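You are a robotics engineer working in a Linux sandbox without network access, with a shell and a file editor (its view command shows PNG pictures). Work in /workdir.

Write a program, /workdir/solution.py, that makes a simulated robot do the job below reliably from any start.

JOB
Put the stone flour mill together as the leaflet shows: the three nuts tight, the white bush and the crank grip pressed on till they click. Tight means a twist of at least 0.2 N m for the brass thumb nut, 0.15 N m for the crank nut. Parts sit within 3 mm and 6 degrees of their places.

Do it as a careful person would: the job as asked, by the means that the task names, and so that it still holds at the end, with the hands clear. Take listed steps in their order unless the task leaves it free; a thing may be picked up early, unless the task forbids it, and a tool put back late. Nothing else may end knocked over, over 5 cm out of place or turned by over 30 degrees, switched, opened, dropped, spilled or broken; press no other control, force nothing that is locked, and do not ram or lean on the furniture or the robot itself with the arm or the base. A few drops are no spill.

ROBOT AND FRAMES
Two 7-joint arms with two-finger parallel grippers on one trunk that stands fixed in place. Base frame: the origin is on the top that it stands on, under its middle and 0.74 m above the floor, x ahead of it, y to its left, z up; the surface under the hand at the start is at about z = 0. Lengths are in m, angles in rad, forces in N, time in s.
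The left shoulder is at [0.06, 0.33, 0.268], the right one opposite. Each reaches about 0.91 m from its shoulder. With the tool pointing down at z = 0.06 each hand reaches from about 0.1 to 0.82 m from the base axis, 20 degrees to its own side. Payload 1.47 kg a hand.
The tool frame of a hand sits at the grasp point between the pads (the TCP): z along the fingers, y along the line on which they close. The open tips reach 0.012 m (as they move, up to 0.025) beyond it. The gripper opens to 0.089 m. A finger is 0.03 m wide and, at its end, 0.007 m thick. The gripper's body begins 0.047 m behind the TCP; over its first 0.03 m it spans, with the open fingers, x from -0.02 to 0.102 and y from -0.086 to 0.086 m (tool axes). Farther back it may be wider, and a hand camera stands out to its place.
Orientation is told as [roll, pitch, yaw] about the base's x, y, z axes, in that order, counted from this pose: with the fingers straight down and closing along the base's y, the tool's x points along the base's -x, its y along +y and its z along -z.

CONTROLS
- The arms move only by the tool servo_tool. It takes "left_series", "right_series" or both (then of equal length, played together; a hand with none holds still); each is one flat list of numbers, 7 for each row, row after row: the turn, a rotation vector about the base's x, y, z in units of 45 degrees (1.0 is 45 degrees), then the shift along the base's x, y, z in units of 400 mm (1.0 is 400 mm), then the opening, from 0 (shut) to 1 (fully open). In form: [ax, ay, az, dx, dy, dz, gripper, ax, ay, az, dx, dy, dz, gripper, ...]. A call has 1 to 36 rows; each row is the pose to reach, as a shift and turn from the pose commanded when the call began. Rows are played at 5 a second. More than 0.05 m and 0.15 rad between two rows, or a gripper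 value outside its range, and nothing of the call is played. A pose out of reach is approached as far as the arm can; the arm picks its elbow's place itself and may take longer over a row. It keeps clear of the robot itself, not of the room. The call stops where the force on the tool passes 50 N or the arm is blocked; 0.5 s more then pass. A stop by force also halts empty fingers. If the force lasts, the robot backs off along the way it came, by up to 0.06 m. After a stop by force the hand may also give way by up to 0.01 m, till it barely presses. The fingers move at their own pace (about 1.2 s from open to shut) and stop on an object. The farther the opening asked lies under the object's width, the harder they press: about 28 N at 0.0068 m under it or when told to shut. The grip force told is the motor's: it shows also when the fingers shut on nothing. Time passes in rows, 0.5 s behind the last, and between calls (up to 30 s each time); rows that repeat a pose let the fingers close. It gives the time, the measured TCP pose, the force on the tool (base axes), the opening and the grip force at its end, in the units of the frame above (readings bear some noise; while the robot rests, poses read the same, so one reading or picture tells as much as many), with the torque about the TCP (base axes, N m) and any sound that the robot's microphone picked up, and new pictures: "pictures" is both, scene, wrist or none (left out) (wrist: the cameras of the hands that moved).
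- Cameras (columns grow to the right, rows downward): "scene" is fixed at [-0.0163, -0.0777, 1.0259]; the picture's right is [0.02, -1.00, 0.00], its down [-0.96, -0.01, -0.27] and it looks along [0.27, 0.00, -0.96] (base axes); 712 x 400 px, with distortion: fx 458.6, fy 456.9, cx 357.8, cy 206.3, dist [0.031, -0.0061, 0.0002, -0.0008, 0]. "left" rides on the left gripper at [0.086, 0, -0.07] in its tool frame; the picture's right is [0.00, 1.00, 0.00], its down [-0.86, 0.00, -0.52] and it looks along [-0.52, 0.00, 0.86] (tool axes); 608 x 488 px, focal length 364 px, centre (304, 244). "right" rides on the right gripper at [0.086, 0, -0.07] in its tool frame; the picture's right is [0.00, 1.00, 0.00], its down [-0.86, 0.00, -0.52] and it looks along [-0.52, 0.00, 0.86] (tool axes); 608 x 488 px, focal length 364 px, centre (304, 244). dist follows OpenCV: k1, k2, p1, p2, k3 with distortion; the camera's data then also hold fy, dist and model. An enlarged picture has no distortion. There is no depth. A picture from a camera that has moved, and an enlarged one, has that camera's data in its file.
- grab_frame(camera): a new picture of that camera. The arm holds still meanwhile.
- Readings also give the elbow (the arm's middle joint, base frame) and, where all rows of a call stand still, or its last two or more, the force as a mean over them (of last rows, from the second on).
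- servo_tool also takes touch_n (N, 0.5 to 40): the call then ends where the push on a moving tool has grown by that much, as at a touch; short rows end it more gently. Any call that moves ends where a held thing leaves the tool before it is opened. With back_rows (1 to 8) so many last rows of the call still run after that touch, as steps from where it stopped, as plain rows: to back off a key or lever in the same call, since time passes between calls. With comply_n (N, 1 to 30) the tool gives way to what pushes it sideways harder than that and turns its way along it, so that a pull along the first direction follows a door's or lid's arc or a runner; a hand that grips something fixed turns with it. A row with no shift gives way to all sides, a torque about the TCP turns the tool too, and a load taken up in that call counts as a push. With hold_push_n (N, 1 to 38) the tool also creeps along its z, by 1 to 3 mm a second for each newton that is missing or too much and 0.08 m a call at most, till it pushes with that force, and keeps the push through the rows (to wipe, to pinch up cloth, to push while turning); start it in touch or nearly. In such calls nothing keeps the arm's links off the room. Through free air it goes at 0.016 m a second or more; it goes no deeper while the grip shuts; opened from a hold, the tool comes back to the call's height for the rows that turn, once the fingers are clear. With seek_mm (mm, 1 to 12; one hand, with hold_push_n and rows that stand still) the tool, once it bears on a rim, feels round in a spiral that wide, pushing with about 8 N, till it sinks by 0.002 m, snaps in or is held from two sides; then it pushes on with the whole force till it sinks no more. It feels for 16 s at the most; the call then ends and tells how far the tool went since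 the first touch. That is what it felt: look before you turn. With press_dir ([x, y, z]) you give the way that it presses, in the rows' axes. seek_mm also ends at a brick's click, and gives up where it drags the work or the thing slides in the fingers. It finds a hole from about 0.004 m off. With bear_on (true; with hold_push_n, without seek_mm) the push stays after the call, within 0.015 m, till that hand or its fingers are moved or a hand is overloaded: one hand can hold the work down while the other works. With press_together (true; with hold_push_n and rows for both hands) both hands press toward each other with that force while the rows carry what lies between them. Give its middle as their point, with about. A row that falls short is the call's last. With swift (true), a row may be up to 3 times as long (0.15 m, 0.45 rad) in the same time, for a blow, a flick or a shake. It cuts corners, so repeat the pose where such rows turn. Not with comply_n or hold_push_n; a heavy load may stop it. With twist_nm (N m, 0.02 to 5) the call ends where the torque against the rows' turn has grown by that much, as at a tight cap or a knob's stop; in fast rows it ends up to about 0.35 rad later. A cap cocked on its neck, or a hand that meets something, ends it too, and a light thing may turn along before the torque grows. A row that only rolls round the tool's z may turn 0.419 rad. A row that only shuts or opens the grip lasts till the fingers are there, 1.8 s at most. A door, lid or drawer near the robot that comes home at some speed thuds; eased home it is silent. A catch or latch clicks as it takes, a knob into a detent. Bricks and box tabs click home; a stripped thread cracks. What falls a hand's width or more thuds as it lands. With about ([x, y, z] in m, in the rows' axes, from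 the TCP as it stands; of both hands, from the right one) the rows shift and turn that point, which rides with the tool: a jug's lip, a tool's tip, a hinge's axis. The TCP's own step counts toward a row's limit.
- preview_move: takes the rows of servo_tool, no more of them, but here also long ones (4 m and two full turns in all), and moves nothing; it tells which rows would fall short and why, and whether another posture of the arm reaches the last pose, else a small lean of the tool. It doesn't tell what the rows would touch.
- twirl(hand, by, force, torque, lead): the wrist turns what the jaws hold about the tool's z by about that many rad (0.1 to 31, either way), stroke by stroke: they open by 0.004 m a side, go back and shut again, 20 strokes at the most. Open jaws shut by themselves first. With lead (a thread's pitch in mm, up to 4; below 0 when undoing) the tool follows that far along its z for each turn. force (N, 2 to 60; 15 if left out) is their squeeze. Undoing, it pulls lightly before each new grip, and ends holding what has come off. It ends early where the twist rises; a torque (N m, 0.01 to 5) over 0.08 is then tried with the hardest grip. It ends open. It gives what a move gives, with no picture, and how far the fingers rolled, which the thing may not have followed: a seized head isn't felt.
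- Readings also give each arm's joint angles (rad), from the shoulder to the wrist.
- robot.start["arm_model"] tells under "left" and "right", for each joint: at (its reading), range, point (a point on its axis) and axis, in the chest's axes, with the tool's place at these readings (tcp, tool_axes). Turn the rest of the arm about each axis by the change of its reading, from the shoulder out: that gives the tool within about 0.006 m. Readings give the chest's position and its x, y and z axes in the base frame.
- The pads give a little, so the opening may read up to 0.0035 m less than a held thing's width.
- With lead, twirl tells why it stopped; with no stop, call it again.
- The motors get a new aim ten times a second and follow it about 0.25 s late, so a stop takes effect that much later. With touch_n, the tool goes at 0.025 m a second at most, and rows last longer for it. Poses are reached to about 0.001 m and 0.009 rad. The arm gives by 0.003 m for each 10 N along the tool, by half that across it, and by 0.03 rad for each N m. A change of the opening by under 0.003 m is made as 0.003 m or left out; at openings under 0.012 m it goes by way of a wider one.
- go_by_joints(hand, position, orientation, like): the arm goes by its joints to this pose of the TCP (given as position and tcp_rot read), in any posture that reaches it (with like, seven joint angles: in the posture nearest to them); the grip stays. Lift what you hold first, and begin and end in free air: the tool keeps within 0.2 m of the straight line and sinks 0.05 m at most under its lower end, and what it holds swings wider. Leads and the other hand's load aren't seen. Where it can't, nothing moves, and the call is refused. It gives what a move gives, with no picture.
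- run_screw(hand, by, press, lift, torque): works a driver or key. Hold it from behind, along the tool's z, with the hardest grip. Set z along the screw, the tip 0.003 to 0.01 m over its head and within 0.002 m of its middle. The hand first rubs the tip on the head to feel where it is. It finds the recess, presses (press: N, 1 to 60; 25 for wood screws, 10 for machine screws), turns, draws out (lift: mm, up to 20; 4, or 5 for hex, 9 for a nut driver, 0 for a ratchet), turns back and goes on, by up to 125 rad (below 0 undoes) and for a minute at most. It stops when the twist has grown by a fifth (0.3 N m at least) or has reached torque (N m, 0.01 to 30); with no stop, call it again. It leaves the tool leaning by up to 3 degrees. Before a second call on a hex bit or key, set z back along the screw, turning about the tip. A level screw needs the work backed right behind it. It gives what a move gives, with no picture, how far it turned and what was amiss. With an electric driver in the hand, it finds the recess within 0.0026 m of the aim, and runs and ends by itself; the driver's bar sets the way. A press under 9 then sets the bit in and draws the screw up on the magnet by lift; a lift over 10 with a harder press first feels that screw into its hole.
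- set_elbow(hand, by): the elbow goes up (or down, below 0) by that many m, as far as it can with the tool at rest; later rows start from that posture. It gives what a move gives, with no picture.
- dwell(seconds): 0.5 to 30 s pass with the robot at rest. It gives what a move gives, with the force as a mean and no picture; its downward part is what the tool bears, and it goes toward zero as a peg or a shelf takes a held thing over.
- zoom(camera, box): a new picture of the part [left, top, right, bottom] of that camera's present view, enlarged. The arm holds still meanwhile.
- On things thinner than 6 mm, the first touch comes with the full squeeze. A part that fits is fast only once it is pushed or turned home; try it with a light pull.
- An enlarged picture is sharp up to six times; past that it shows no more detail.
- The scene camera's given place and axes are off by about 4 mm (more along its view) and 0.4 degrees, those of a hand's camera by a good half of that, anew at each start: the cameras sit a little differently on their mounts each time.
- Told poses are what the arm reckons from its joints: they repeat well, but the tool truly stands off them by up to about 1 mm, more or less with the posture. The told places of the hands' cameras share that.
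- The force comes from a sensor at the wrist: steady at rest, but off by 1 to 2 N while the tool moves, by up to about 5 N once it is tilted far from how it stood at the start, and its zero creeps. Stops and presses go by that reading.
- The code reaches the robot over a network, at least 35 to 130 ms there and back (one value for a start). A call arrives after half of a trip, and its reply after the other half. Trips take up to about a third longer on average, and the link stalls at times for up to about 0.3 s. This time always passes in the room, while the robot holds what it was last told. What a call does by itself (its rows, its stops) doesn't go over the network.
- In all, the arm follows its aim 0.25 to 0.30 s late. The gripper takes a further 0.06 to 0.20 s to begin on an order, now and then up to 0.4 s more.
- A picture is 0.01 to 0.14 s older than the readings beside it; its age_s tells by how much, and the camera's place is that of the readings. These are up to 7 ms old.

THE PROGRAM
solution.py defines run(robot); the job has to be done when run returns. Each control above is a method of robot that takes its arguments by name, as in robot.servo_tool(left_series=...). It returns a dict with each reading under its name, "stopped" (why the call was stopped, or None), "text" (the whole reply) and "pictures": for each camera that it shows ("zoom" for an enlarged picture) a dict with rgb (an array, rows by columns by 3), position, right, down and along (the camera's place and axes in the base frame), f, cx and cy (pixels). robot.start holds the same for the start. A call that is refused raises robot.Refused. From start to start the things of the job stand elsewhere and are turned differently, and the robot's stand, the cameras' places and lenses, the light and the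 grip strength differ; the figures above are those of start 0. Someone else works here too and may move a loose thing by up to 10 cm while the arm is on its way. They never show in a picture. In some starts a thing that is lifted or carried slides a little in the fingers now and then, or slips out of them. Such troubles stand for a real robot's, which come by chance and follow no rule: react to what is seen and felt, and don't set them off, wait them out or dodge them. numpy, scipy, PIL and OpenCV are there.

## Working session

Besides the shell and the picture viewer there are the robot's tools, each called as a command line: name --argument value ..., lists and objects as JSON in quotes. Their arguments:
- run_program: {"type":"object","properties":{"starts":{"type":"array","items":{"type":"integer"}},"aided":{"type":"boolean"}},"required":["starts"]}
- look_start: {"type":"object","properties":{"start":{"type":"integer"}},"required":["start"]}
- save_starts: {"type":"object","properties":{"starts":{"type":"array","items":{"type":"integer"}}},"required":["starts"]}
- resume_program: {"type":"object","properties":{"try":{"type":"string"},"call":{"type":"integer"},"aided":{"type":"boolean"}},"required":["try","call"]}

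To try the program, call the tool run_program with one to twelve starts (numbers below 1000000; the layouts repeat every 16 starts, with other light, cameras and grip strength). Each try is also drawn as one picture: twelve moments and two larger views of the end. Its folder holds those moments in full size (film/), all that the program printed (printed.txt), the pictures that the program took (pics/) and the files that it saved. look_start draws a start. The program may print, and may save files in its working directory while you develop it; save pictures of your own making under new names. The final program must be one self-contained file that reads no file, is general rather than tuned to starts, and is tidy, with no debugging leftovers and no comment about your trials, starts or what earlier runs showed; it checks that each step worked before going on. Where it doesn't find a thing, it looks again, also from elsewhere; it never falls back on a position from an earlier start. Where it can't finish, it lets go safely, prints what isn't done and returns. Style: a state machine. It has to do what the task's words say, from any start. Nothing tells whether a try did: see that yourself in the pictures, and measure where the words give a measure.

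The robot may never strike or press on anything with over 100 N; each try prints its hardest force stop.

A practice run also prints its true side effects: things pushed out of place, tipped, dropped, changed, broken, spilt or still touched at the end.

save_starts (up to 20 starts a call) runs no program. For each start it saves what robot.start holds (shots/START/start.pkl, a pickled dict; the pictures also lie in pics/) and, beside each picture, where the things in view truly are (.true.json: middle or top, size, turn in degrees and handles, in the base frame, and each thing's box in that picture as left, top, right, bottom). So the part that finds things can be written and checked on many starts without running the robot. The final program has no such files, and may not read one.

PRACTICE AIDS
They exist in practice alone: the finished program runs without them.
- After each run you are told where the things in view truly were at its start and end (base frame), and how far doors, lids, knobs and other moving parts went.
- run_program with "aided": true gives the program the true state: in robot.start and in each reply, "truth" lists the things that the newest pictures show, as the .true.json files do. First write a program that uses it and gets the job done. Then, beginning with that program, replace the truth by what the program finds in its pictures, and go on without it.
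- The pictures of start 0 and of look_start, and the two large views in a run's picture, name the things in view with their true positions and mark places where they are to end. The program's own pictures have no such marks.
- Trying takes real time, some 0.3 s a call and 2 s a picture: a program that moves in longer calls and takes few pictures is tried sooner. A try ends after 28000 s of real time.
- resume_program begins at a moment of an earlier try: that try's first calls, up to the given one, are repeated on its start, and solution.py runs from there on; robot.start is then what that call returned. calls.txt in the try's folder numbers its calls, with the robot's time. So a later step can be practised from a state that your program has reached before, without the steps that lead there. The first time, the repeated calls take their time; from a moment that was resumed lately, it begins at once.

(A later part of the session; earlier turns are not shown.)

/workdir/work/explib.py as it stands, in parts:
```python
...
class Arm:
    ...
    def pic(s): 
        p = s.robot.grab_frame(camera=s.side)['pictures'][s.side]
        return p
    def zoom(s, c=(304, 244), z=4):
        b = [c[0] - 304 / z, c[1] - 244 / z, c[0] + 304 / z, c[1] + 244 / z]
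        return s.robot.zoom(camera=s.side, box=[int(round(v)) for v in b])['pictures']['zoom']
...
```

run_program --starts '[0]'

```text
start 0: the program ran to its end; ended at 75 s after 75 calls; force stops 0; side effects: none; picture: runs/005_start0/film.png
truly, at the start (base frame, m): mill base middle [0.313, 0.021, 0.06], turned 7.0 degrees; flour drawer middle [0.187, -0.286, 0.017], turned -141.0 degrees; cork pad middle [0.133, 0.039, 0.004], turned 16.0 degrees; bed stone middle [0.173, 0.271, 0.008], turned -176.0 degrees; stone spring middle [0.182, 0.167, 0.008], turned 134.0 degrees; runner stone middle [0.103, 0.164, 0.01], turned -118.0 degrees; stone casing middle [0.588, 0.067, 0.026], turned -161.0 degrees; mill pillar middle [0.32, -0.136, 0.027], turned 153.0 degrees; mill pillar middle [0.317, -0.077, 0.027], turned 51.0 degrees; mill bridge middle [0.481, 0.043, 0.004], turned 79.0 degrees; grain hopper middle [0.375, -0.322, 0.028], turned -171.0 degrees; hopper lid middle [0.319, -0.222, 0.007], turned 124.0 degrees; drive shaft middle [0.377, 0.125, 0.062], turned -120.0 degrees; mill crank middle [0.413, -0.182, 0.013], turned -87.0 degrees; crank washer middle [0.453, 0.235, 0.003], turned -80.0 degrees; brass thumb nut middle [0.075, -0.087, 0.009], turned 62.0 degrees
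truly, at the end (base frame, m): mill base middle [0.313, 0.021, 0.06], turned 7.0 degrees; flour drawer middle [0.187, -0.286, 0.017], turned -141.0 degrees; cork pad middle [0.133, 0.039, 0.004], turned 16.0 degrees; bed stone middle [0.173, 0.271, 0.008], turned -176.0 degrees; stone spring middle [0.182, 0.167, 0.008], turned 134.0 degrees; runner stone middle [0.103, 0.164, 0.01], turned -118.0 degrees; stone casing middle [0.588, 0.067, 0.026], turned -161.0 degrees; mill pillar middle [0.32, -0.136, 0.027], turned 153.0 degrees; mill pillar middle [0.317, -0.077, 0.027], turned 51.0 degrees; mill bridge middle [0.481, 0.043, 0.004], turned 79.0 degrees; grain hopper middle [0.375, -0.322, 0.028], turned -171.0 degrees; hopper lid middle [0.319, -0.222, 0.007], turned 124.0 degrees; drive shaft middle [0.377, 0.125, 0.062], turned -120.0 degrees; mill crank middle [0.413, -0.182, 0.013], turned -87.0 degrees; crank washer middle [0.453, 0.235, 0.003], turned -80.0 degrees; brass thumb nut middle [0.075, -0.087, 0.009], turned 62.0 degrees
.0005] [-0.004 -0.002 -0.004] [ 0.723  0.59  -0.335  1.417  0.197  1.171 -2.777] None
crank 0.543 [ 0.0003  0.0004 -0.0004] [ 0.0026 -0.003  -0.0036] [ 2.491 -0.595 -2.004  1.784 -0.262  1.599 -2.534] None
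crank 0.0 [ 0.0001 -0.0002 -0.0002] [-0.002 -0.003  0.005] [ 1.34  -0.579 -0.834  2.573 -0.485  1.04  -2.279] None
bush 0.543 [0.0007 0.0003 0.0003] [ 0.0017  0.     -0.005 ] [ 1.251  0.578 -1.012  1.688  0.574  1.716 -3.051] None
bush 0.0 [-0.0007 -0.0004  0.0005] [-0.007  0.003  0.003] [ 1.593 -0.417 -0.848  2.478 -0.374  0.974 -2.135] None
pillar 0.543 [-0.0002 -0.0001 -0.0009] [ 0.0017 -0.003  -0.001 ] [ 1.587  0.164 -1.206  2.066  0.328  1.552 -2.896] None
pillar 0.0 [0.0005 0.     0.0005] [ 0.002  0.004 -0.003] [ 1.381 -0.74  -0.569  2.693 -0.415  1.138 -2.023] None
hopper 0.543 [0.0002 0.0005 0.0001] [ 0.0026 -0.002  -0.0016] [ 1.88  -0.518 -1.677  1.993 -0.347  1.655 -2.74 ] None
hopper 0.0 [-0.0004 -0.0002  0.0001] [-0.002  0.     0.   ] [ 0.955 -1.038 -0.782  2.717 -0.668  1.356 -2.489] None
lid 0.543 [-0.0001  0.0001 -0.    ] [ 0.0043 -0.      0.0014] [ 1.838 -0.349 -1.497  2.211 -0.133  1.471 -2.656] None
lid 0.0 [-0.0003 -0.0006 -0.0004] [-0.005 -0.    -0.005] [ 1.112 -1.004 -0.599  2.862 -0.522  1.234 -2.199] None
drawer 0.543 [0.     0.0004 0.0003] [ 0.    -0.     0.002] [ 1.147 -0.852 -0.885  2.635 -0.314  1.634 -2.457] None
drawer 0.0 [0.0627 0.0003 0.0032] [ 0.006  -0.374   0.0036] [ 1.002 -1.096 -0.684  2.801 -0.354  1.641 -2.372] None
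nut 0.543 [ 0.0003  0.0001 -0.0003] [ 0.    -0.002 -0.005] [ 1.443 -0.562 -0.923  2.527 -0.101  1.422 -2.409] None
nut 0.0 [0.0001 0.     0.0003] [-0.007  0.002  0.002] [ 1.255 -1.229 -0.232  2.998 -0.222  1.361 -1.918] None
t: 72.5
left_position: [0.2994, 0.3496, 0.3503]
left_tcp_rot: [0.002, -0.002, 0.003]
left_wrist_force: [-0.2, -0.1, 0.0]
left_moment: [0.01, -0.03, 0.01]
left_gripper_width: 0.0888
left_gripper_force: 0.1
left_joint angles: [0.583, -0.904, -0.368, 2.332, -0.291, 1.674, -2.822]
left_elbow: [-0.096, 0.456, 0.488]
right_position: [0.1537, -0.1832, 0.1734]
right_tcp_rot: [0.007, -0.002, -0.002]
right_wrist_force: [0.0, 0.2, 0.0]
right_moment: [0.0, -0.01, 0.0]
right_gripper_width: 0.0888
right_gripper_force: 0.0
right_joint angles: [1.255, -1.229, -0.232, 2.998, -0.222, 1.361, -1.918]
right_elbow: [-0.009, -0.5802, 0.4141]
right joints allow a turn about the tool's z of: [3.84, -0.524]
chest position: [-0.0002, -0.0, 0.268]
chest axes: [[1.0, 0.0, 0.0], [0.0, 1.0, 0.0], [0.0, 0.0, 1.0]]
```

```bash
cd /workdir; ls runs/005_start0; head -30 runs/005_start0/printed.txt | cut -c1-200; head -8 runs/005_start0/calls.txt | cut -c1-250; python3 -c "
import cv2, numpy as np,pickle
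d=pickle.load(open('runs/005_start0/closeups.pkl','rb'))
def m(names,fn):
    rows=[]
    for pitch in (0.543,0.0):
        r=[]
        for n in names:
            p=d[n,pitch]; im=p['rgb'][:,:,::-1].copy()
            im=cv2.resize(im,(608,488))[:, 54:554].copy()
            cv2.putText(im,'%s f=%.0f'%(n,p['f']),(5,20),0,0.7,(0,0,255),2)
            r.append(im)
        rows.append(np.hstack(r))
    cv2.imwrite(fn,np.vstack(rows))
print(d['grip',0.0]['rgb'].shape)
m(['grip','bed','spring'],'work/c1.png')
m(['runner','cork','washer'],'work/c2.png')
m(['bridge','base','shaft'],'work/c3.png')
m(['casing','cnut','crank'],'work/c4.png')
m(['bush','pillar','hopper'],'work/c5.png')
m(['lid','drawer','nut'],'work/c6.png')
"
```

```text
calls.txt
closeups.pkl
film
film.png
pics
printed.txt
solution.py
{'nut2': array([ 0.2072, -0.1832,  0.012 ]), 'bush': array([ 0.3956, -0.0909,  0.012 ]), 'cnut': array([0.6658, 0.046 , 0.012 ]), 'grip': array([0.3052, 0.268 , 0.012 ])}
grip 0.543 [-0.0005  0.0006 -0.    ] [ 0.0043 -0.003   0.0014] [ 0.682 -0.103 -0.522  2.283  0.044  1.485 -2.983] None
grip 0.0 [ 0.0008 -0.0003  0.0001] [-0.005  0.002 -0.002] [ 0.564 -1.04  -0.23   2.939 -0.216  1.239 -2.625] None
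bed 0.543 [ 0.0001 -0.0006  0.0005] [ 0.0043  0.006  -0.0016] [ 0.656 -0.623 -0.419  2.709 -0.049  1.522 -2.756] None
bed 0.0 [0.0537 0.     0.0025] [ 0.0026 -0.325   0.0015] [ 0.597 -1.049 -0.271  2.918 -0.08   1.546 -2.635] None
spring 0.543 [ 0.     -0.0002 -0.0004] [-0.006  -0.002  -0.0004] [ 0.834 -0.393 -0.29   2.581  0.182  1.405 -2.621] None
spring 0.0 [0.0002 0.0002 0.0003] [ 0.002  0.    -0.002] [ 0.97  -1.196  0.19   3.005  0.182  1.328 -2.143] None
runner 0.543 [0.0006 0.0002 0.0004] [ 0.0034 -0.002  -0.0021] [ 0.908 -0.665 -0.215  2.777  0.241  1.426 -2.461] None
runner 0.0 [-0.0006 -0.0005 -0.0004] [-0.004 -0.    -0.002] [ 1.166 -1.325  0.414  2.998  0.401  1.459 -1.915] None
cork 0.543 [0.0001 0.0001 0.0003] [0.    0.002 0.003] [ 0.922 -0.206 -0.01   2.454  0.436  1.276 -2.443] None
cork 0.0 [ 0.0004 -0.0001 -0.0006] [ 0.007 -0.     0.002] [ 1.037 -0.618  0.457  2.733  0.311  0.993 -1.897] None
washer 0.543 [-0.0001  0.0009  0.0007] [-0.0034 -0.003   0.0021] [ 0.384  0.417 -0.258  1.665  0.162  1.62  -3.061] None
washer 0.0 [-0.     -0.0007 -0.0005] [-0.002  0.007 -0.   ] [ 0.468 -0.321 -0.188  2.559 -0.079  0.894 -2.801] None
bridge 0.543 [-0.0003 -0.0002 -0.0002] [-0.0017 -0.002  -0.002 ] [ 0.492  0.74  -0.066  1.147  0.267  1.756 -2.726] None
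bridge 0.0 [-0.0001  0.0004  0.0006] [0.002 0.002 0.005] [ 0.717  0.059 -0.054  2.161  0.003  0.918 -2.487] None
base 0.543 [ 0.0004 -0.0002  0.0003] [-0.0026 -0.     -0.0014] [ 0.663  0.206 -0.026  1.827  0.316  1.562 -2.581] None
base 0.0 [-0.0003 -0.0003 -0.0002] [ 0.004 -0.003 -0.   ] [ 0.874 -0.326  0.113  2.421  0.047  1.045 -2.182] None
shaft 0.543 [ 0.0001  0.0008 -0.0006] [-0.0043  0.004   0.0006] [ 0.623  0.209 -0.246  1.763  0.236  1.686 -2.806] None
shaft 0.0 [-0.0006  0.0002 -0.0004] [-0.    -0.003  0.002] [ 0.719 -0.468 -0.052  2.477 -0.024  1.134 -2.461] None
casing 0.543 [-0.0363  0.0068  0.0049] [0.0027 0.063  0.0005] [ 0.394  1.115 -0.129  0.398  0.298  2.079 -2.745] None
casing 0.0 [-0.0004  0.      0.0006] [-0.004  0.003 -0.007] [ 0.78   0.284 -0.302  1.813  0.091  1.056 -2.69 ] None
cnut 0.543 [-0.0745  0.0094  0.0043] [0.0069 0.238  0.0011] [ 0.445  1.091 -0.19   0.476  0.284  1.866 -2.766] None
cnut 0.0 [-0.     -0.     -0.0005] [-0.004 -0.002 -0.004] [ 0.723  0.59  -0.335  1.417  0.197  1.171 -2.777] None
crank 0.543 [ 0.0003  0.0004 -0.0004] [ 0.0026 -0.003  -0.0036] [ 2.491 -0.595 -2.004  1.784 -0.262  1.599 -2.534] None
crank 0.0 [ 0.0001 -0.0002 -0.0002] [-0.002 -0.003  0.005] [ 1.34  -0.579 -0.834  2.573 -0.485  1.04  -2.279] None
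bush 0.543 [0.0007 0.0003 0.0003] [ 0.0017  0.     -0.005 ] [ 1.251  0.578 -1.012  1.688  0.574  1.716 -3.051] None
bush 0.0 [-0.0007 -0.0004  0.0005] [-0.007  0.003  0.003] [ 1.593 -0.417 -0.848  2.478 -0.374  0.974 -2.135] None
pillar 0.543 [-0.0002 -0.0001 -0.0009] [ 0.0017 -0.003  -0.001 ] [ 1.587  0.164 -1.206  2.066  0.328  1.552 -2.896] None
pillar 0.0 [0.0005 0.     0.0005] [ 0.002  0.004 -0.003] [ 1.381 -0.74  -0.569  2.693 -0.415  1.138 -2.023] None
hopper 0.543 [0.0002 0.0005 0.0001] [ 0.0026 -0.002  -0.0016] [ 1.88  -0.518 -1.677  1.993 -0.347  1.655 -2.74 ] None
1 2.0 s servo_tool
2 3.8 s servo_tool
3 3.9 s zoom
4 5.7 s servo_tool
5 5.7 s zoom
6 7.5 s servo_tool
7 7.6 s zoom
8 8.8 s servo_tool
(488, 608, 3)
```

View /workdir/work/c1.png

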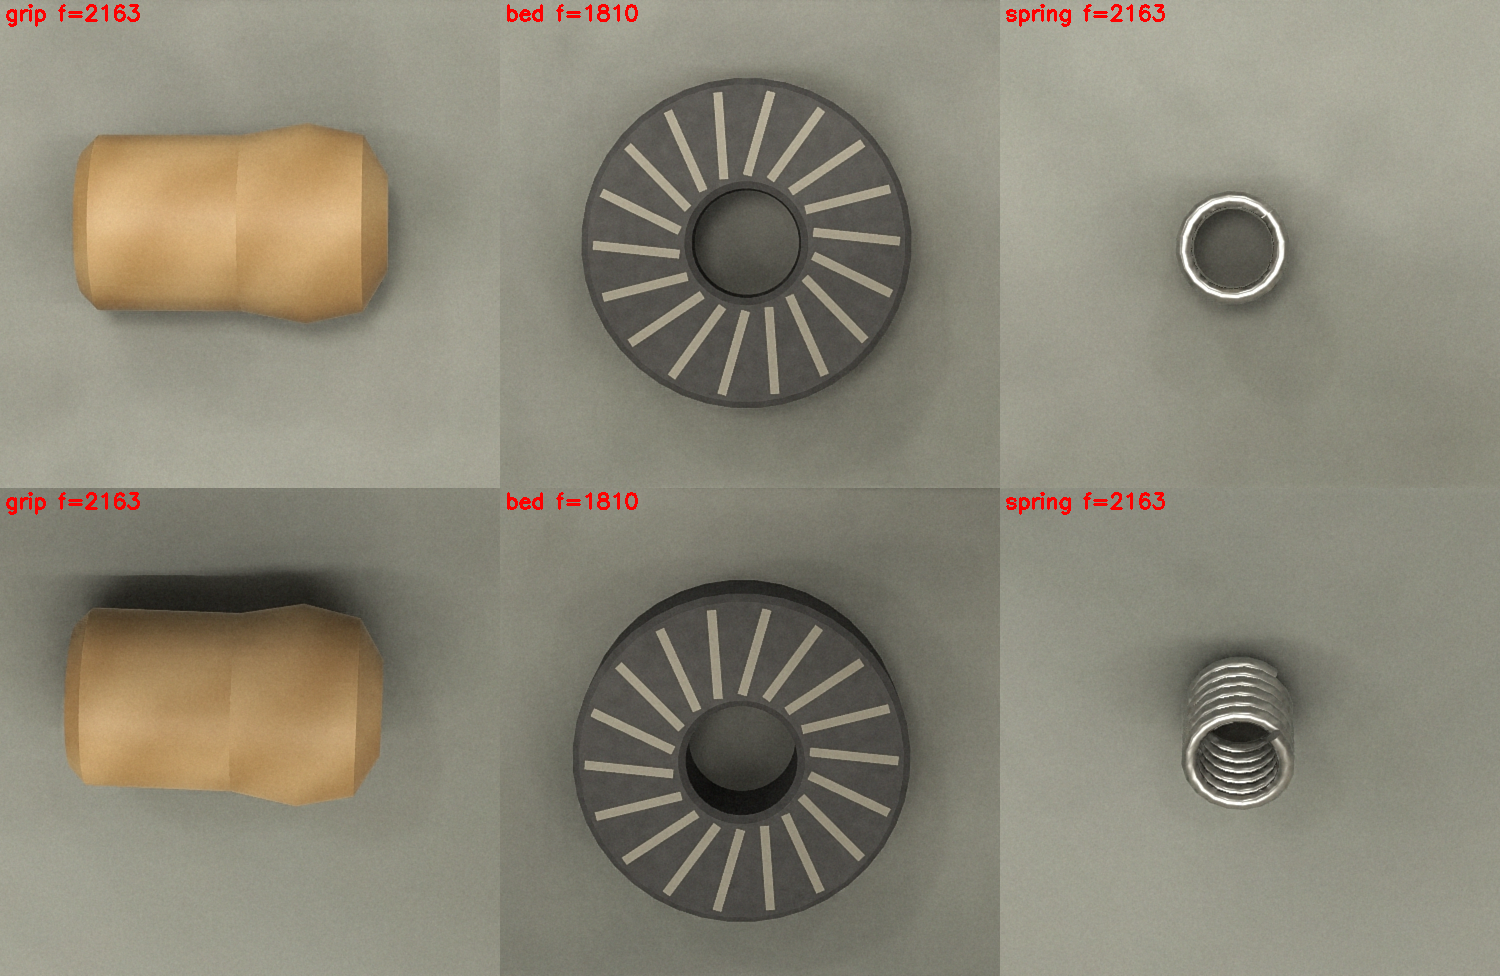

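View /workdir/work/c2.png

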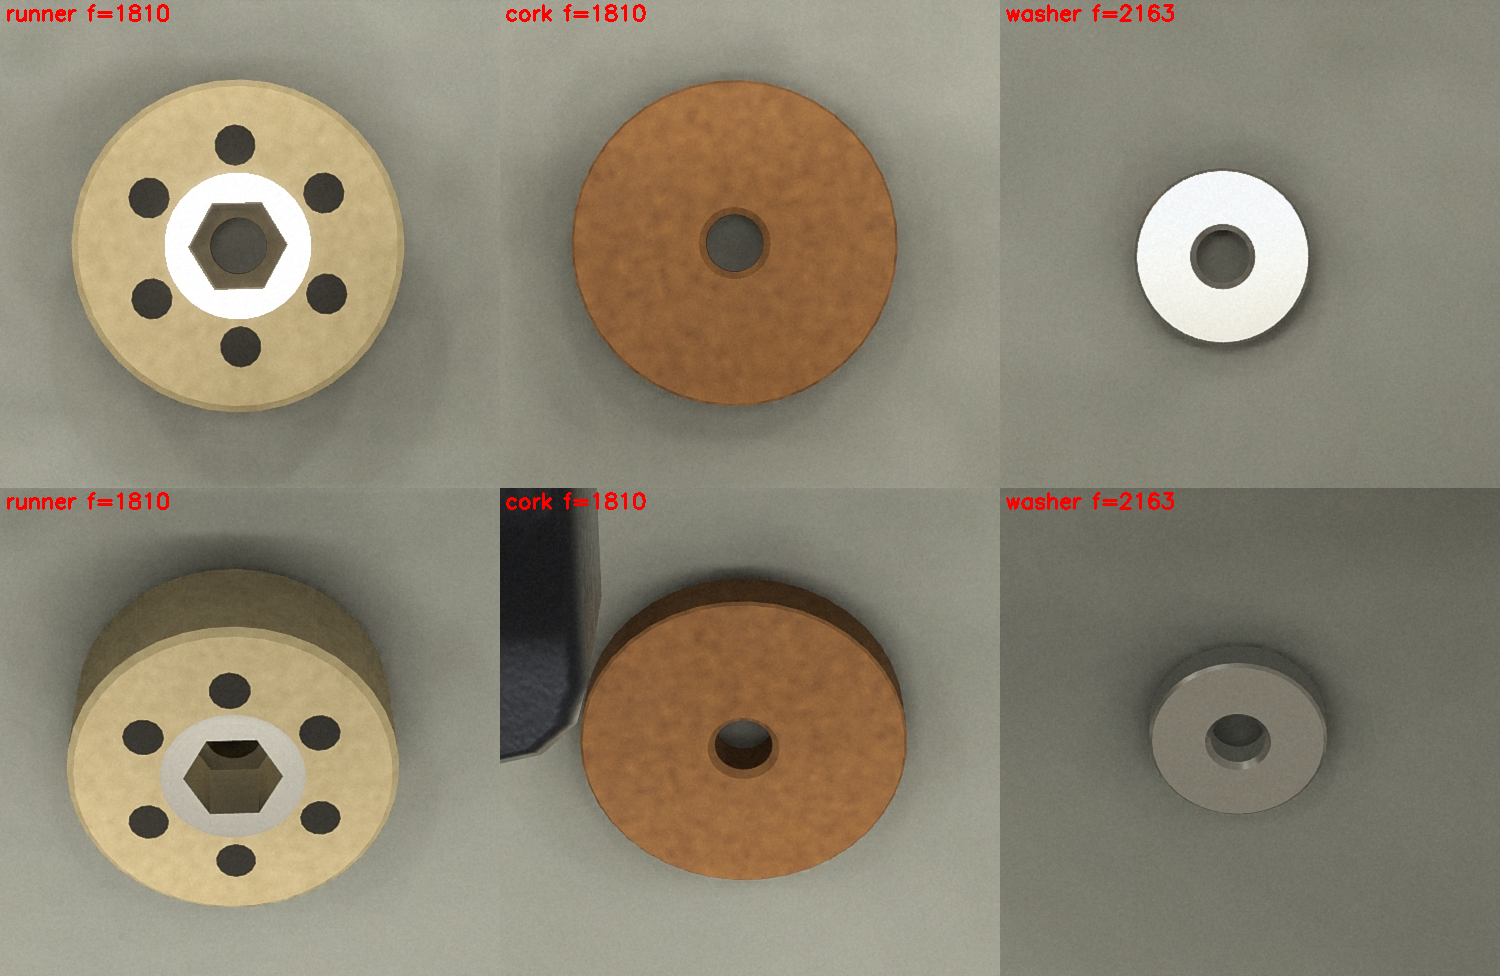

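View /workdir/work/c3.png

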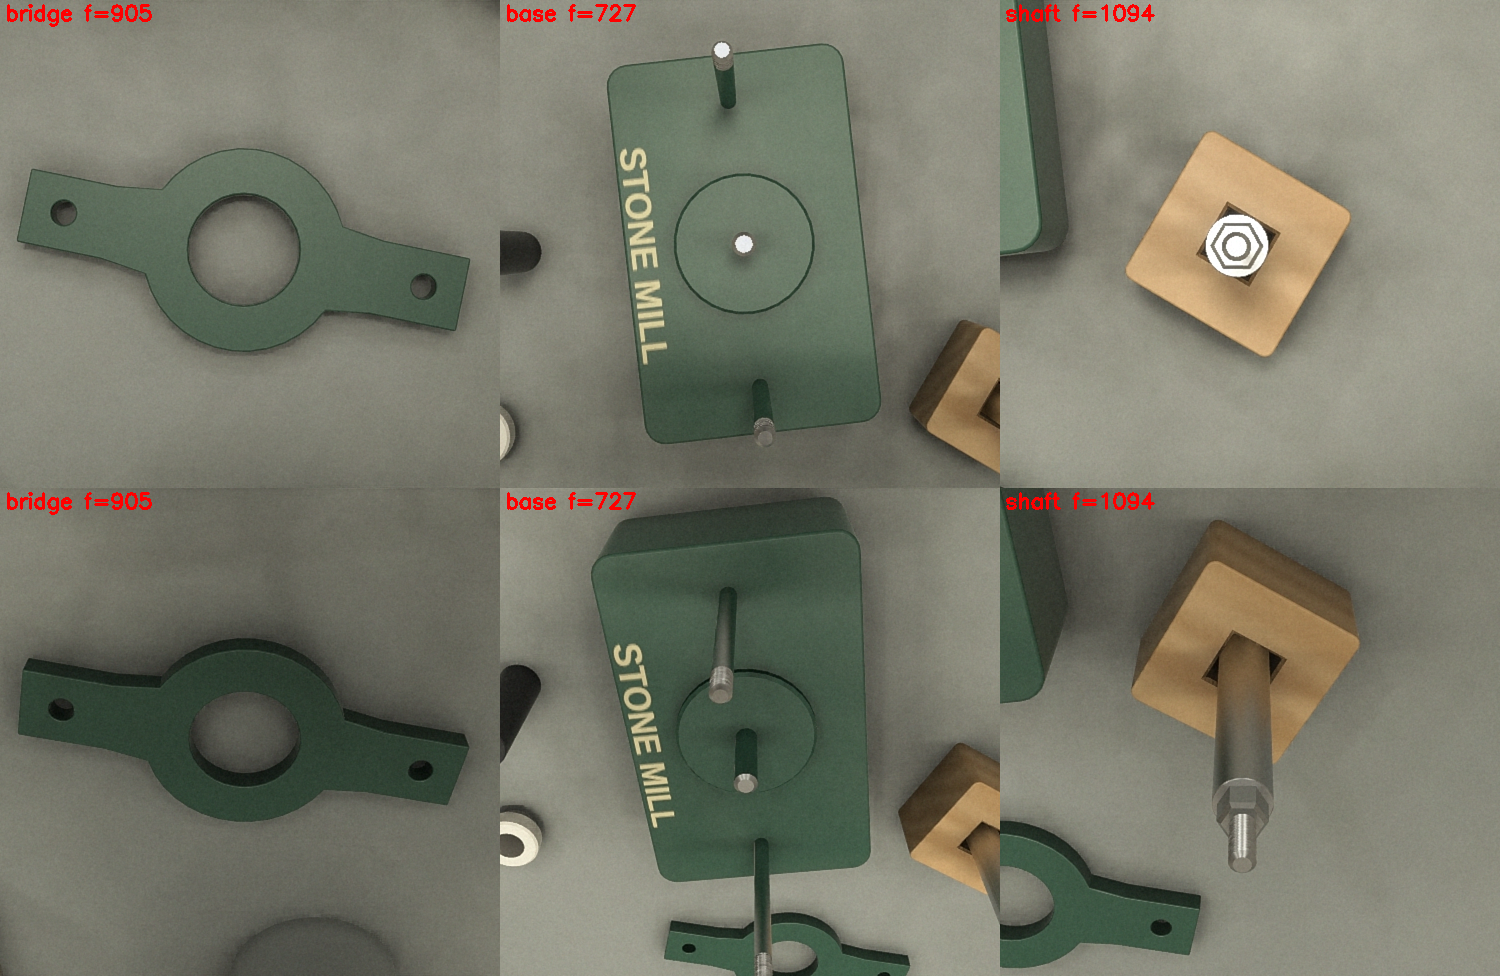

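View /workdir/work/c4.png

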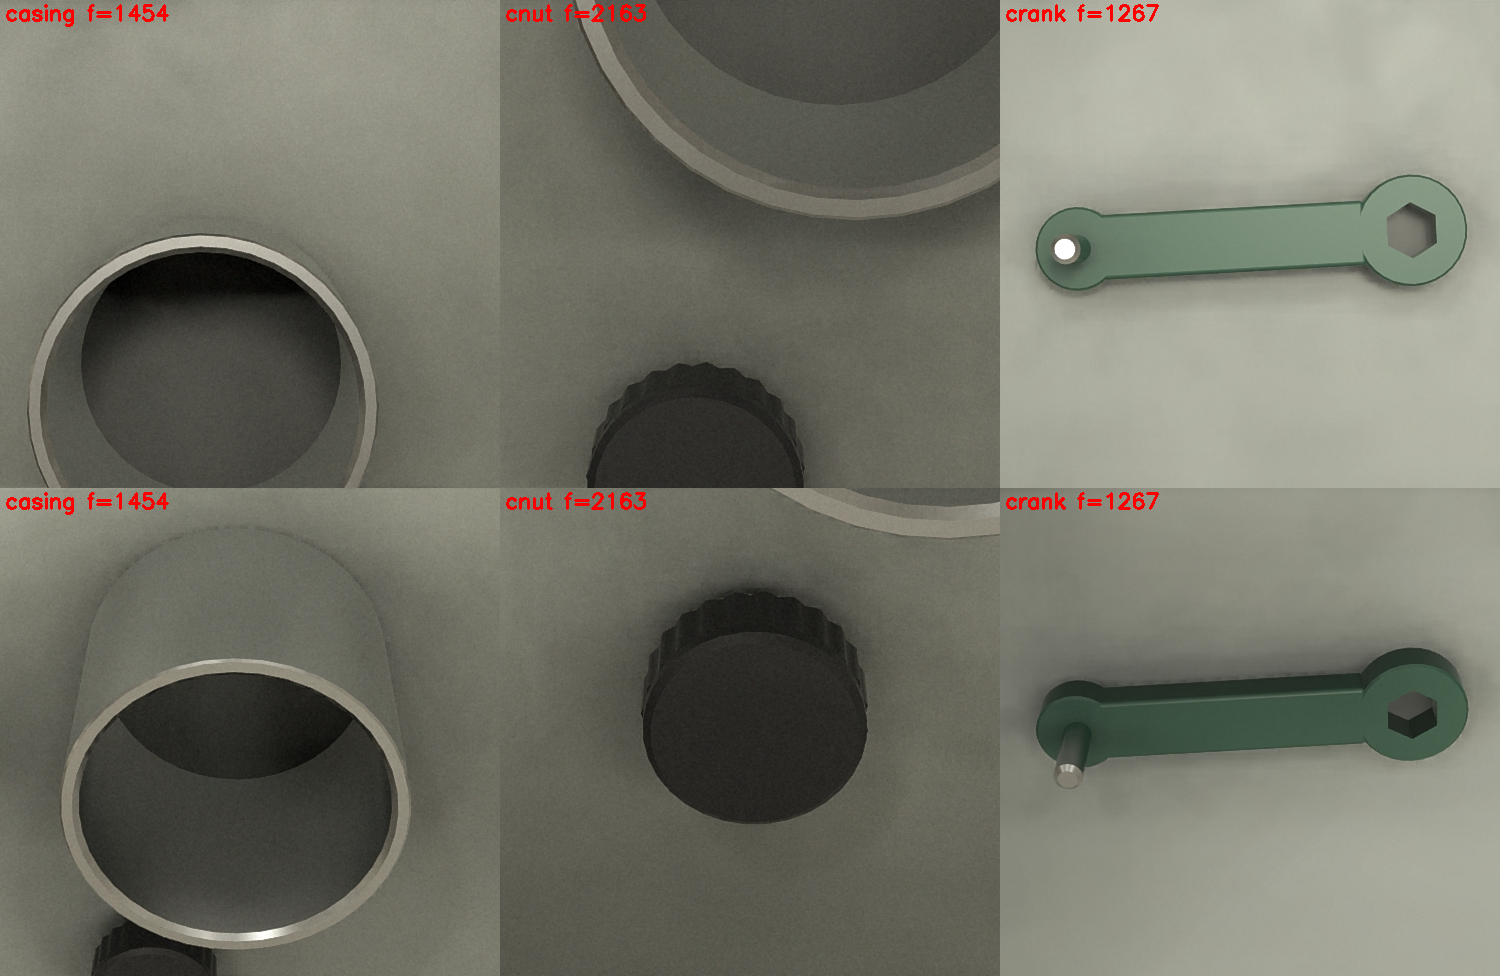

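View /workdir/work/c5.png

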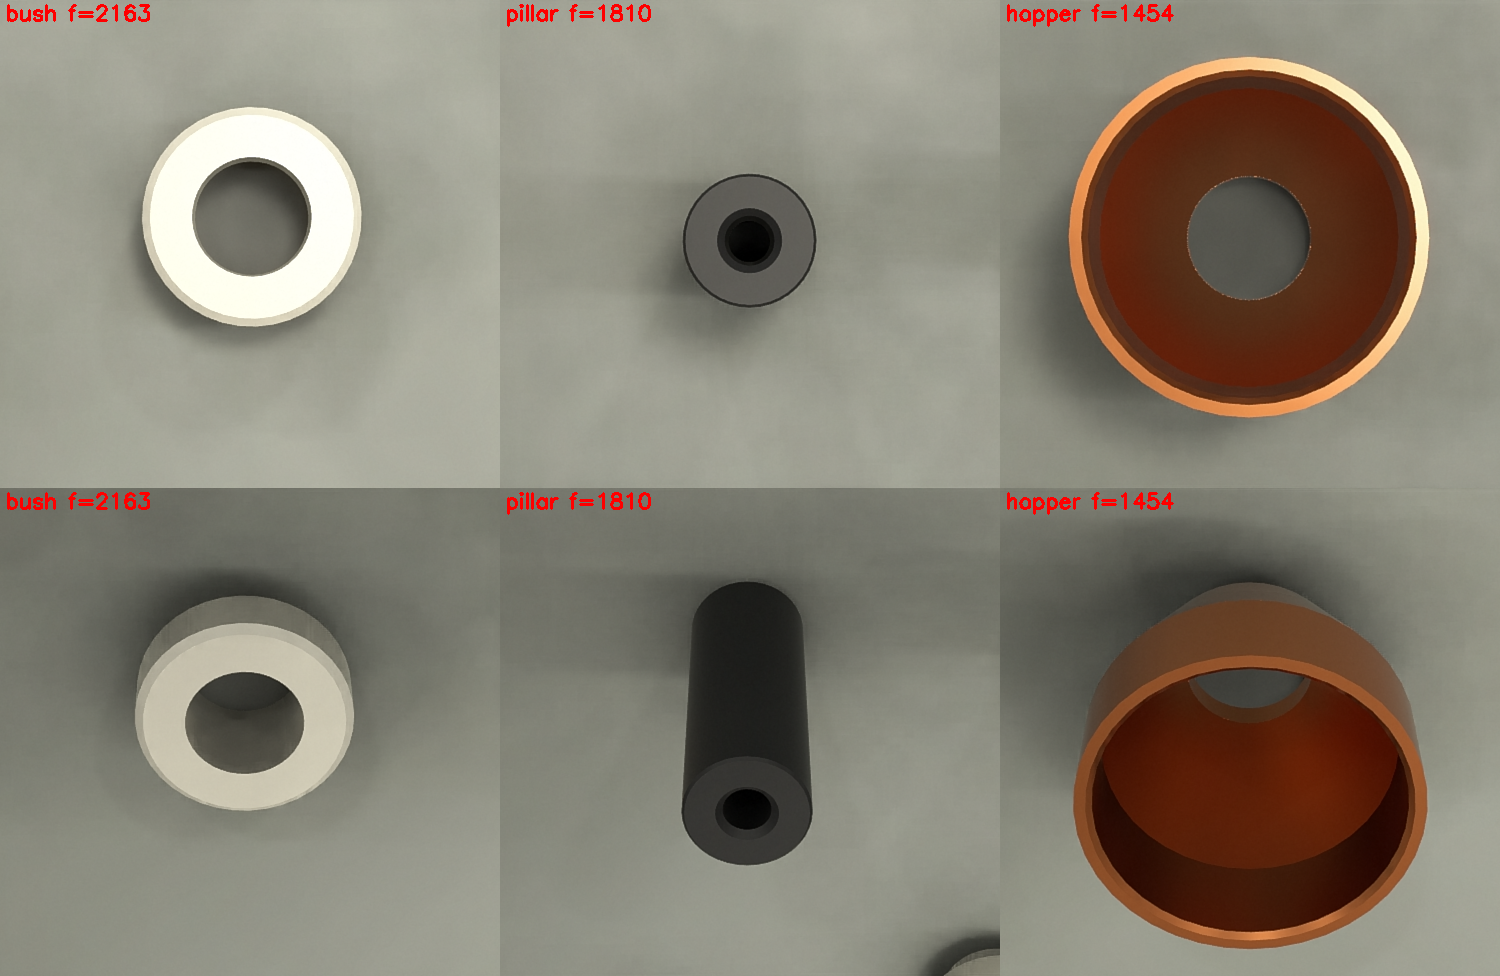

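View /workdir/work/c6.png

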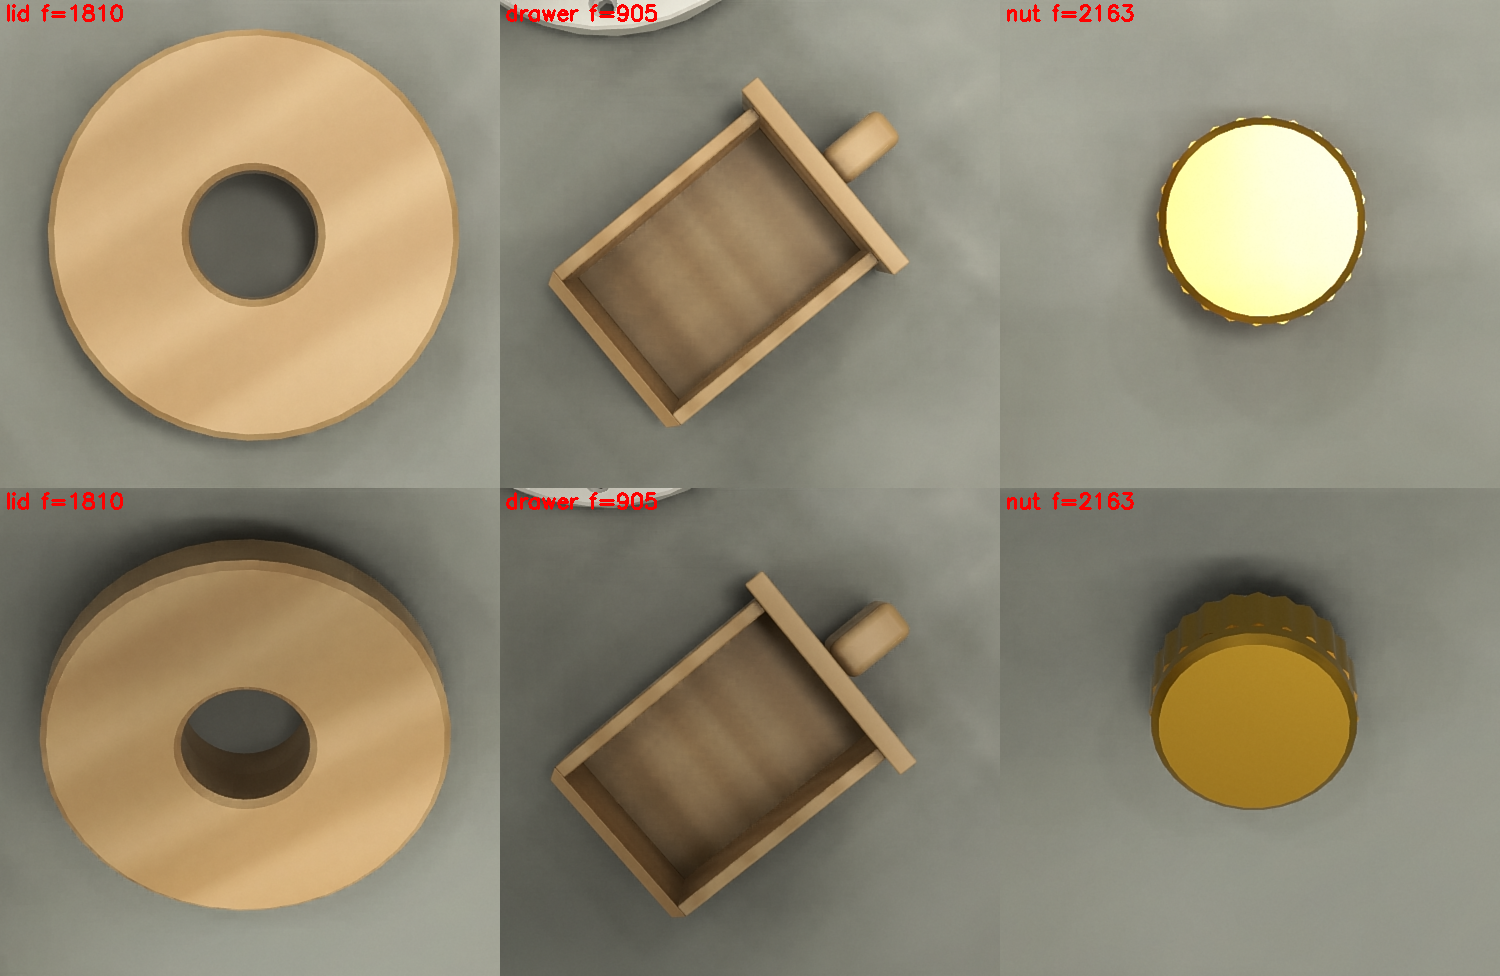

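```bash
cd /workdir; cat > work/exp2.py <<'EOF'
def run(robot):
    sc = robot.start['pictures']['scene']
    if sc['position'][1] > 0:
        pts = dict(base=(427, 215, 3.3), hopper=(370, 200, 6), grip=(324, 283, 6), cnut=(393, 262, 6), shaft=(335, 205, 4.5), nut=(494, 226, 6), lid=(428, 168, 6), bush=(524, 192, 6), drawer=(500, 167, 6), spring=(272, 262, 6), runner=(204, 233, 6), bed=(301, 348, 6))
    else:
        pts = dict(base=(315, 210, 4), hopper=(244, 228, 6), drawer=(392, 268, 5), nut=(354, 310, 6), lid=(406, 341, 6), crank=(260, 355, 6), bush=(367, 217, 6), shaft=(349, 178, 6))
    out = {}
    for n, (u, v, z) in pts.items():
        b = [u - 356 / z, v - 200 / z, u + 356 / z, v + 200 / z]
        out[n] = robot.zoom(camera='scene', box=[int(round(x)) for x in b])['pictures']['zoom']
    pickle.dump(out, open('side.pkl', 'wb'))
EOF
cat work/explib.py work/exp2.py > solution.py
```

```text
(no output)
```

run_program --starts '[12,14]'

```text
start 12: the program ran to its end; ended at 1 s after 12 calls; force stops 0; side effects: none; picture: runs/006_start12/film.png
truly, at the start (base frame, m): mill base middle [0.324, -0.069, 0.06], turned -97.0 degrees; flour drawer middle [0.291, -0.469, 0.017], turned 58.0 degrees; cork pad middle [0.179, 0.013, 0.004], turned 72.0 degrees; bed stone middle [0.359, 0.292, 0.008], turned -123.0 degrees; stone spring middle [0.508, 0.127, 0.008], turned 38.0 degrees; runner stone middle [0.67, 0.087, 0.01], turned -133.0 degrees; stone casing middle [0.498, 0.304, 0.026], turned -87.0 degrees; mill pillar middle [0.159, -0.144, 0.027], turned -12.0 degrees; mill pillar middle [0.245, -0.195, 0.027], turned -156.0 degrees; mill bridge middle [0.551, 0.034, 0.004], turned 97.0 degrees; grain hopper middle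 [0.456, -0.123, 0.028], turned 179.0 degrees; hopper lid middle [0.433, -0.417, 0.007], turned 157.0 degrees; drive shaft middle [0.469, -0.012, 0.062], turned -83.0 degrees; mill crank middle [0.414, -0.254, 0.013], turned -78.0 degrees; crank washer middle [0.307, 0.107, 0.003], turned -93.0 degrees; brass thumb nut middle [0.14, -0.095, 0.009], turned 145.0 degrees
truly, at the end (base frame, m): mill base middle [0.324, -0.069, 0.06], turned -97.0 degrees; flour drawer middle [0.291, -0.469, 0.017], turned 58.0 degrees; cork pad middle [0.179, 0.013, 0.004], turned 72.0 degrees; bed stone middle [0.359, 0.292, 0.008], turned -123.0 degrees; stone spring middle [0.508, 0.127, 0.008], turned 38.0 degrees; runner stone middle [0.67, 0.087, 0.01], turned -133.0 degrees; stone casing middle [0.498, 0.304, 0.026], turned -87.0 degrees; mill pillar middle [0.159, -0.144, 0.027], turned -12.0 degrees; mill pillar middle [0.245, -0.195, 0.027], turned -156.0 degrees; mill bridge middle [0.551, 0.034, 0.004], turned 97.0 degrees; grain hopper middle [0.456, -0.123, 0.028], turned 179.0 degrees; hopper lid middle [0.433, -0.417, 0.007], turned 157.0 degrees; drive shaft middle [0.469, -0.012, 0.062], turned -83.0 degrees; mill crank middle [0.414, -0.254, 0.013], turned -78.0 degrees; crank washer middle [0.307, 0.107, 0.003], turned -93.0 degrees; brass thumb nut middle [0.14, -0.095, 0.009], turned 145.0 degrees

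start 14: the program ran to its end; ended at 1 s after 8 calls; force stops 0; side effects: none; picture: runs/006_start14/film.png
truly, at the start (base frame, m): mill base middle [0.35, -0.088, 0.06], turned -96.0 degrees; flour drawer middle [0.406, -0.312, 0.017], turned 83.0 degrees; cork pad middle [0.312, 0.153, 0.004], turned -38.0 degrees; stone spring middle [0.416, 0.108, 0.008], turned 147.0 degrees; runner stone middle [0.348, 0.262, 0.01], turned -165.0 degrees; stone casing middle [0.46, 0.299, 0.026], turned -32.0 degrees; mill pillar middle [0.17, -0.031, 0.027], turned 77.0 degrees; mill pillar middle [0.369, -0.229, 0.027], turned 133.0 degrees; mill bridge middle [0.575, 0.064, 0.004], turned -159.0 degrees; grain hopper middle [0.209, -0.106, 0.028], turned 28.0 degrees; hopper lid middle [0.337, -0.462, 0.007], turned 39.0 degrees; drive shaft middle [0.457, -0.01, 0.062], turned -106.0 degrees; mill crank middle [0.156, -0.398, 0.013], turned -105.0 degrees; crank washer middle [0.377, 0.088, 0.003], turned 59.0 degrees; brass thumb nut middle [0.302, -0.374, 0.009], turned 86.0 degrees; shaft bush middle [0.447, -0.117, 0.008], turned -33.0 degrees
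truly, at the end (base frame, m): mill base middle [0.35, -0.088, 0.06], turned -96.0 degrees; flour drawer middle [0.406, -0.312, 0.017], turned 83.0 degrees; cork pad middle [0.312, 0.153, 0.004], turned -38.0 degrees; stone spring middle [0.416, 0.108, 0.008], turned 147.0 degrees; runner stone middle [0.348, 0.262, 0.01], turned -165.0 degrees; stone casing middle [0.46, 0.299, 0.026], turned -32.0 degrees; mill pillar middle [0.17, -0.031, 0.027], turned 77.0 degrees; mill pillar middle [0.369, -0.229, 0.027], turned 133.0 degrees; mill bridge middle [0.575, 0.064, 0.004], turned -159.0 degrees; grain hopper middle [0.209, -0.106, 0.028], turned 28.0 degrees; hopper lid middle [0.337, -0.462, 0.007], turned 39.0 degrees; drive shaft middle [0.457, -0.01, 0.062], turned -106.0 degrees; mill crank middle [0.156, -0.398, 0.013], turned -105.0 degrees; crank washer middle [0.377, 0.088, 0.003], turned 59.0 degrees; brass thumb nut middle [0.302, -0.374, 0.009], turned 86.0 degrees; shaft bush middle [0.447, -0.117, 0.008], turned -33.0 degrees
```

```bash
cd /workdir; ls runs; python3 -c "
import cv2, numpy as np,pickle,glob
a=pickle.load(open(glob.glob('runs/*_start12/side.pkl')[0],'rb')); b=pickle.load(open(glob.glob('runs/*_start14/side.pkl')[0],'rb'))
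def t(p,w=356):
    im=p['rgb'][:,:,::-1]; im=cv2.resize(im,(712,400)); return im[:,356-w//2:356+w//2]
cv2.imwrite('work/s1.png',np.vstack([np.hstack([t(a['base'],500),t(a['hopper'],300),t(a['grip'],250),t(a['cnut'],200),t(a['shaft'],250)]),np.hstack([t(b['drawer'],450),t(b['hopper'],300),t(b['nut'],200),t(b['lid'],350),t(b['bush'],200)])]))
"
```

```text
002_start15
003_start15
004_start15
005_start0
006_start12
006_start14
```

View /workdir/work/s1.png

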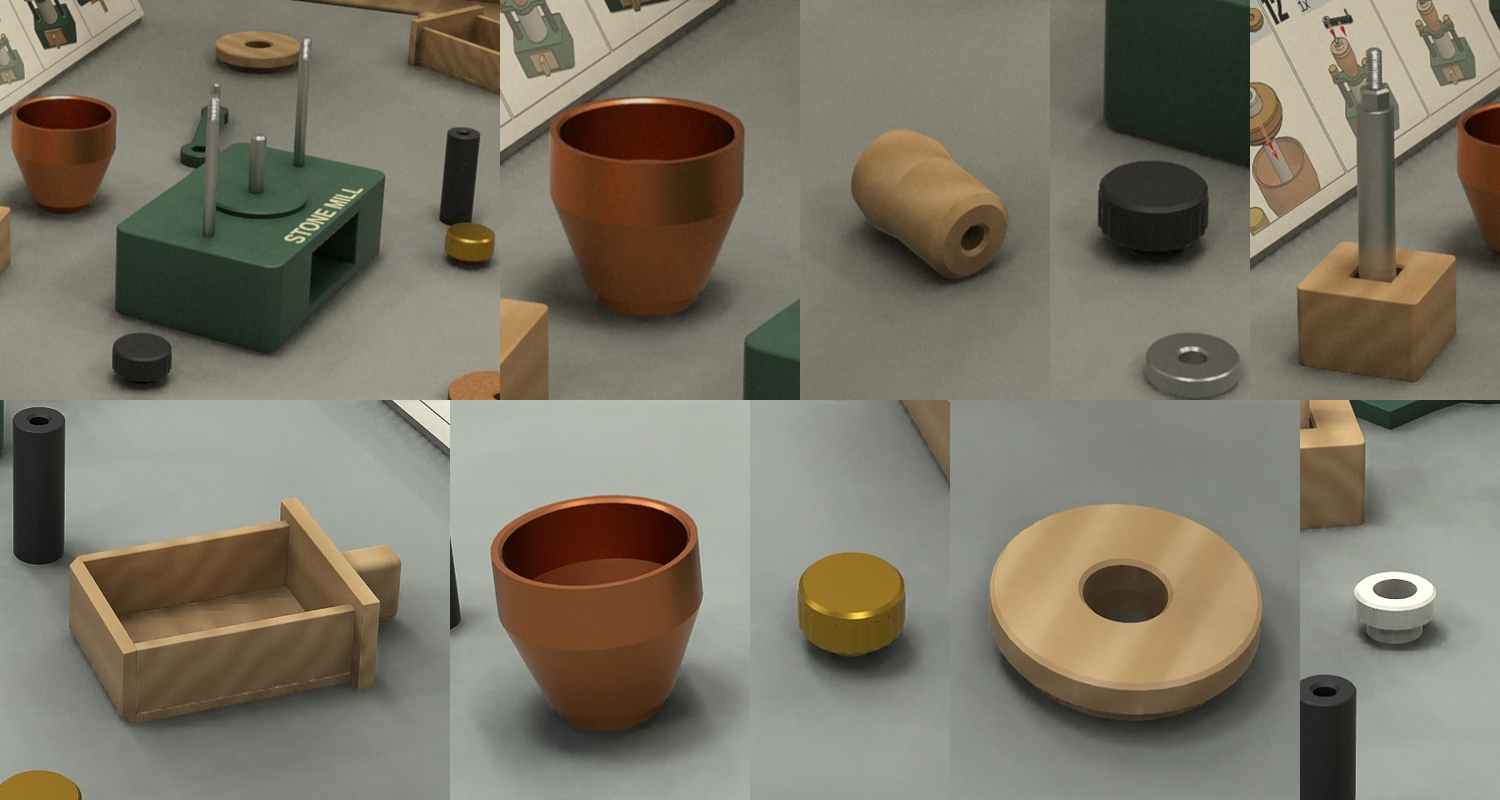

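```bash
cd /workdir
cat > work/ortho.py <<'EOF'
import numpy as np, cv2
def proj(pic,P):
    d=np.asarray(P,float)-pic['position']; z=d@pic['along']
    x=d@pic['right']/z; y=d@pic['down']/z
    if 'dist' in pic and pic['dist'] is not None:
        k1,k2,p1,p2,k3=pic['dist']; r2=x*x+y*y; g=1+k1*r2+k2*r2*r2+k3*r2**3
        x,y=x*g+2*p1*x*y+p2*(r2+2*x*x), y*g+p1*(r2+2*y*y)+2*p2*x*y
    return np.stack([pic['cx']+pic['f']*x,pic['cy']+pic.get('fy',pic['f'])*y],-1)
def ortho(pic,o,a,b,ra,rb,s,grid=10,gain=1.0):
    """plane o + u*a + v*b, ranges in mm, s px per mm; v up"""
    u=np.arange(ra[0],ra[1],1/s); v=np.arange(rb[1],rb[0],-1/s)
    U,V=np.meshgrid(u,v)
    P=np.array(o)+U[...,None]*np.array(a)/1000+V[...,None]*np.array(b)/1000
    q=(proj(pic,P)-0.5).astype(np.float32)
    im=cv2.remap(pic['rgb'][:,:,::-1].copy(),q[...,0],q[...,1],cv2.INTER_CUBIC)
    im=np.clip(im*gain,0,255).astype(np.uint8)
    ov=im.copy()
    for g in range(int(np.ceil(ra[0]/grid))*grid,int(ra[1]),grid):
        x=int(round((g-ra[0])*s)); cv2.line(ov,(x,0),(x,im.shape[0]),(255,255,0),1)
    for g in range(int(np.ceil(rb[0]/grid))*grid,int(rb[1]),grid):
        y=int(round((rb[1]-g)*s)); cv2.line(ov,(0,y),(im.shape[1],y),(255,255,0),1)
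    im=cv2.addWeighted(im,0.7,ov,0.3,0)
    for g in range(int(np.ceil(ra[0]/grid))*grid,int(ra[1]),grid):
        cv2.putText(im,str(g),(int((g-ra[0])*s)+1,10),0,0.33,(0,0,255),1)
    for g in range(int(np.ceil(rb[0]/grid))*grid,int(rb[1]),grid):
        cv2.putText(im,str(g),(0,int((rb[1]-g)*s)-1),0,0.33,(0,0,255),1)
    return im
EOF
cd work; python3 -c "
from ortho import *
import pickle
S=lambda s:pickle.load(open(f'../shots/{s}/start.pkl','rb'))['pictures']['scene']
a=[ortho(S(s),(0,0,0),(1,0,0),(0,0,1),(-200,200),(-20,400),0.9,50) for s in (1,14,13,10)]
b=[ortho(S(s),(0,0,0.1),(1,0,0),(0,1,0),(-200,200),(-200,200),0.9,50) for s in (0,2,5,7)]
cv2.imwrite('m.png',np.vstack([np.hstack(a),np.hstack(b)]))
"
```

```text
(no output)
```

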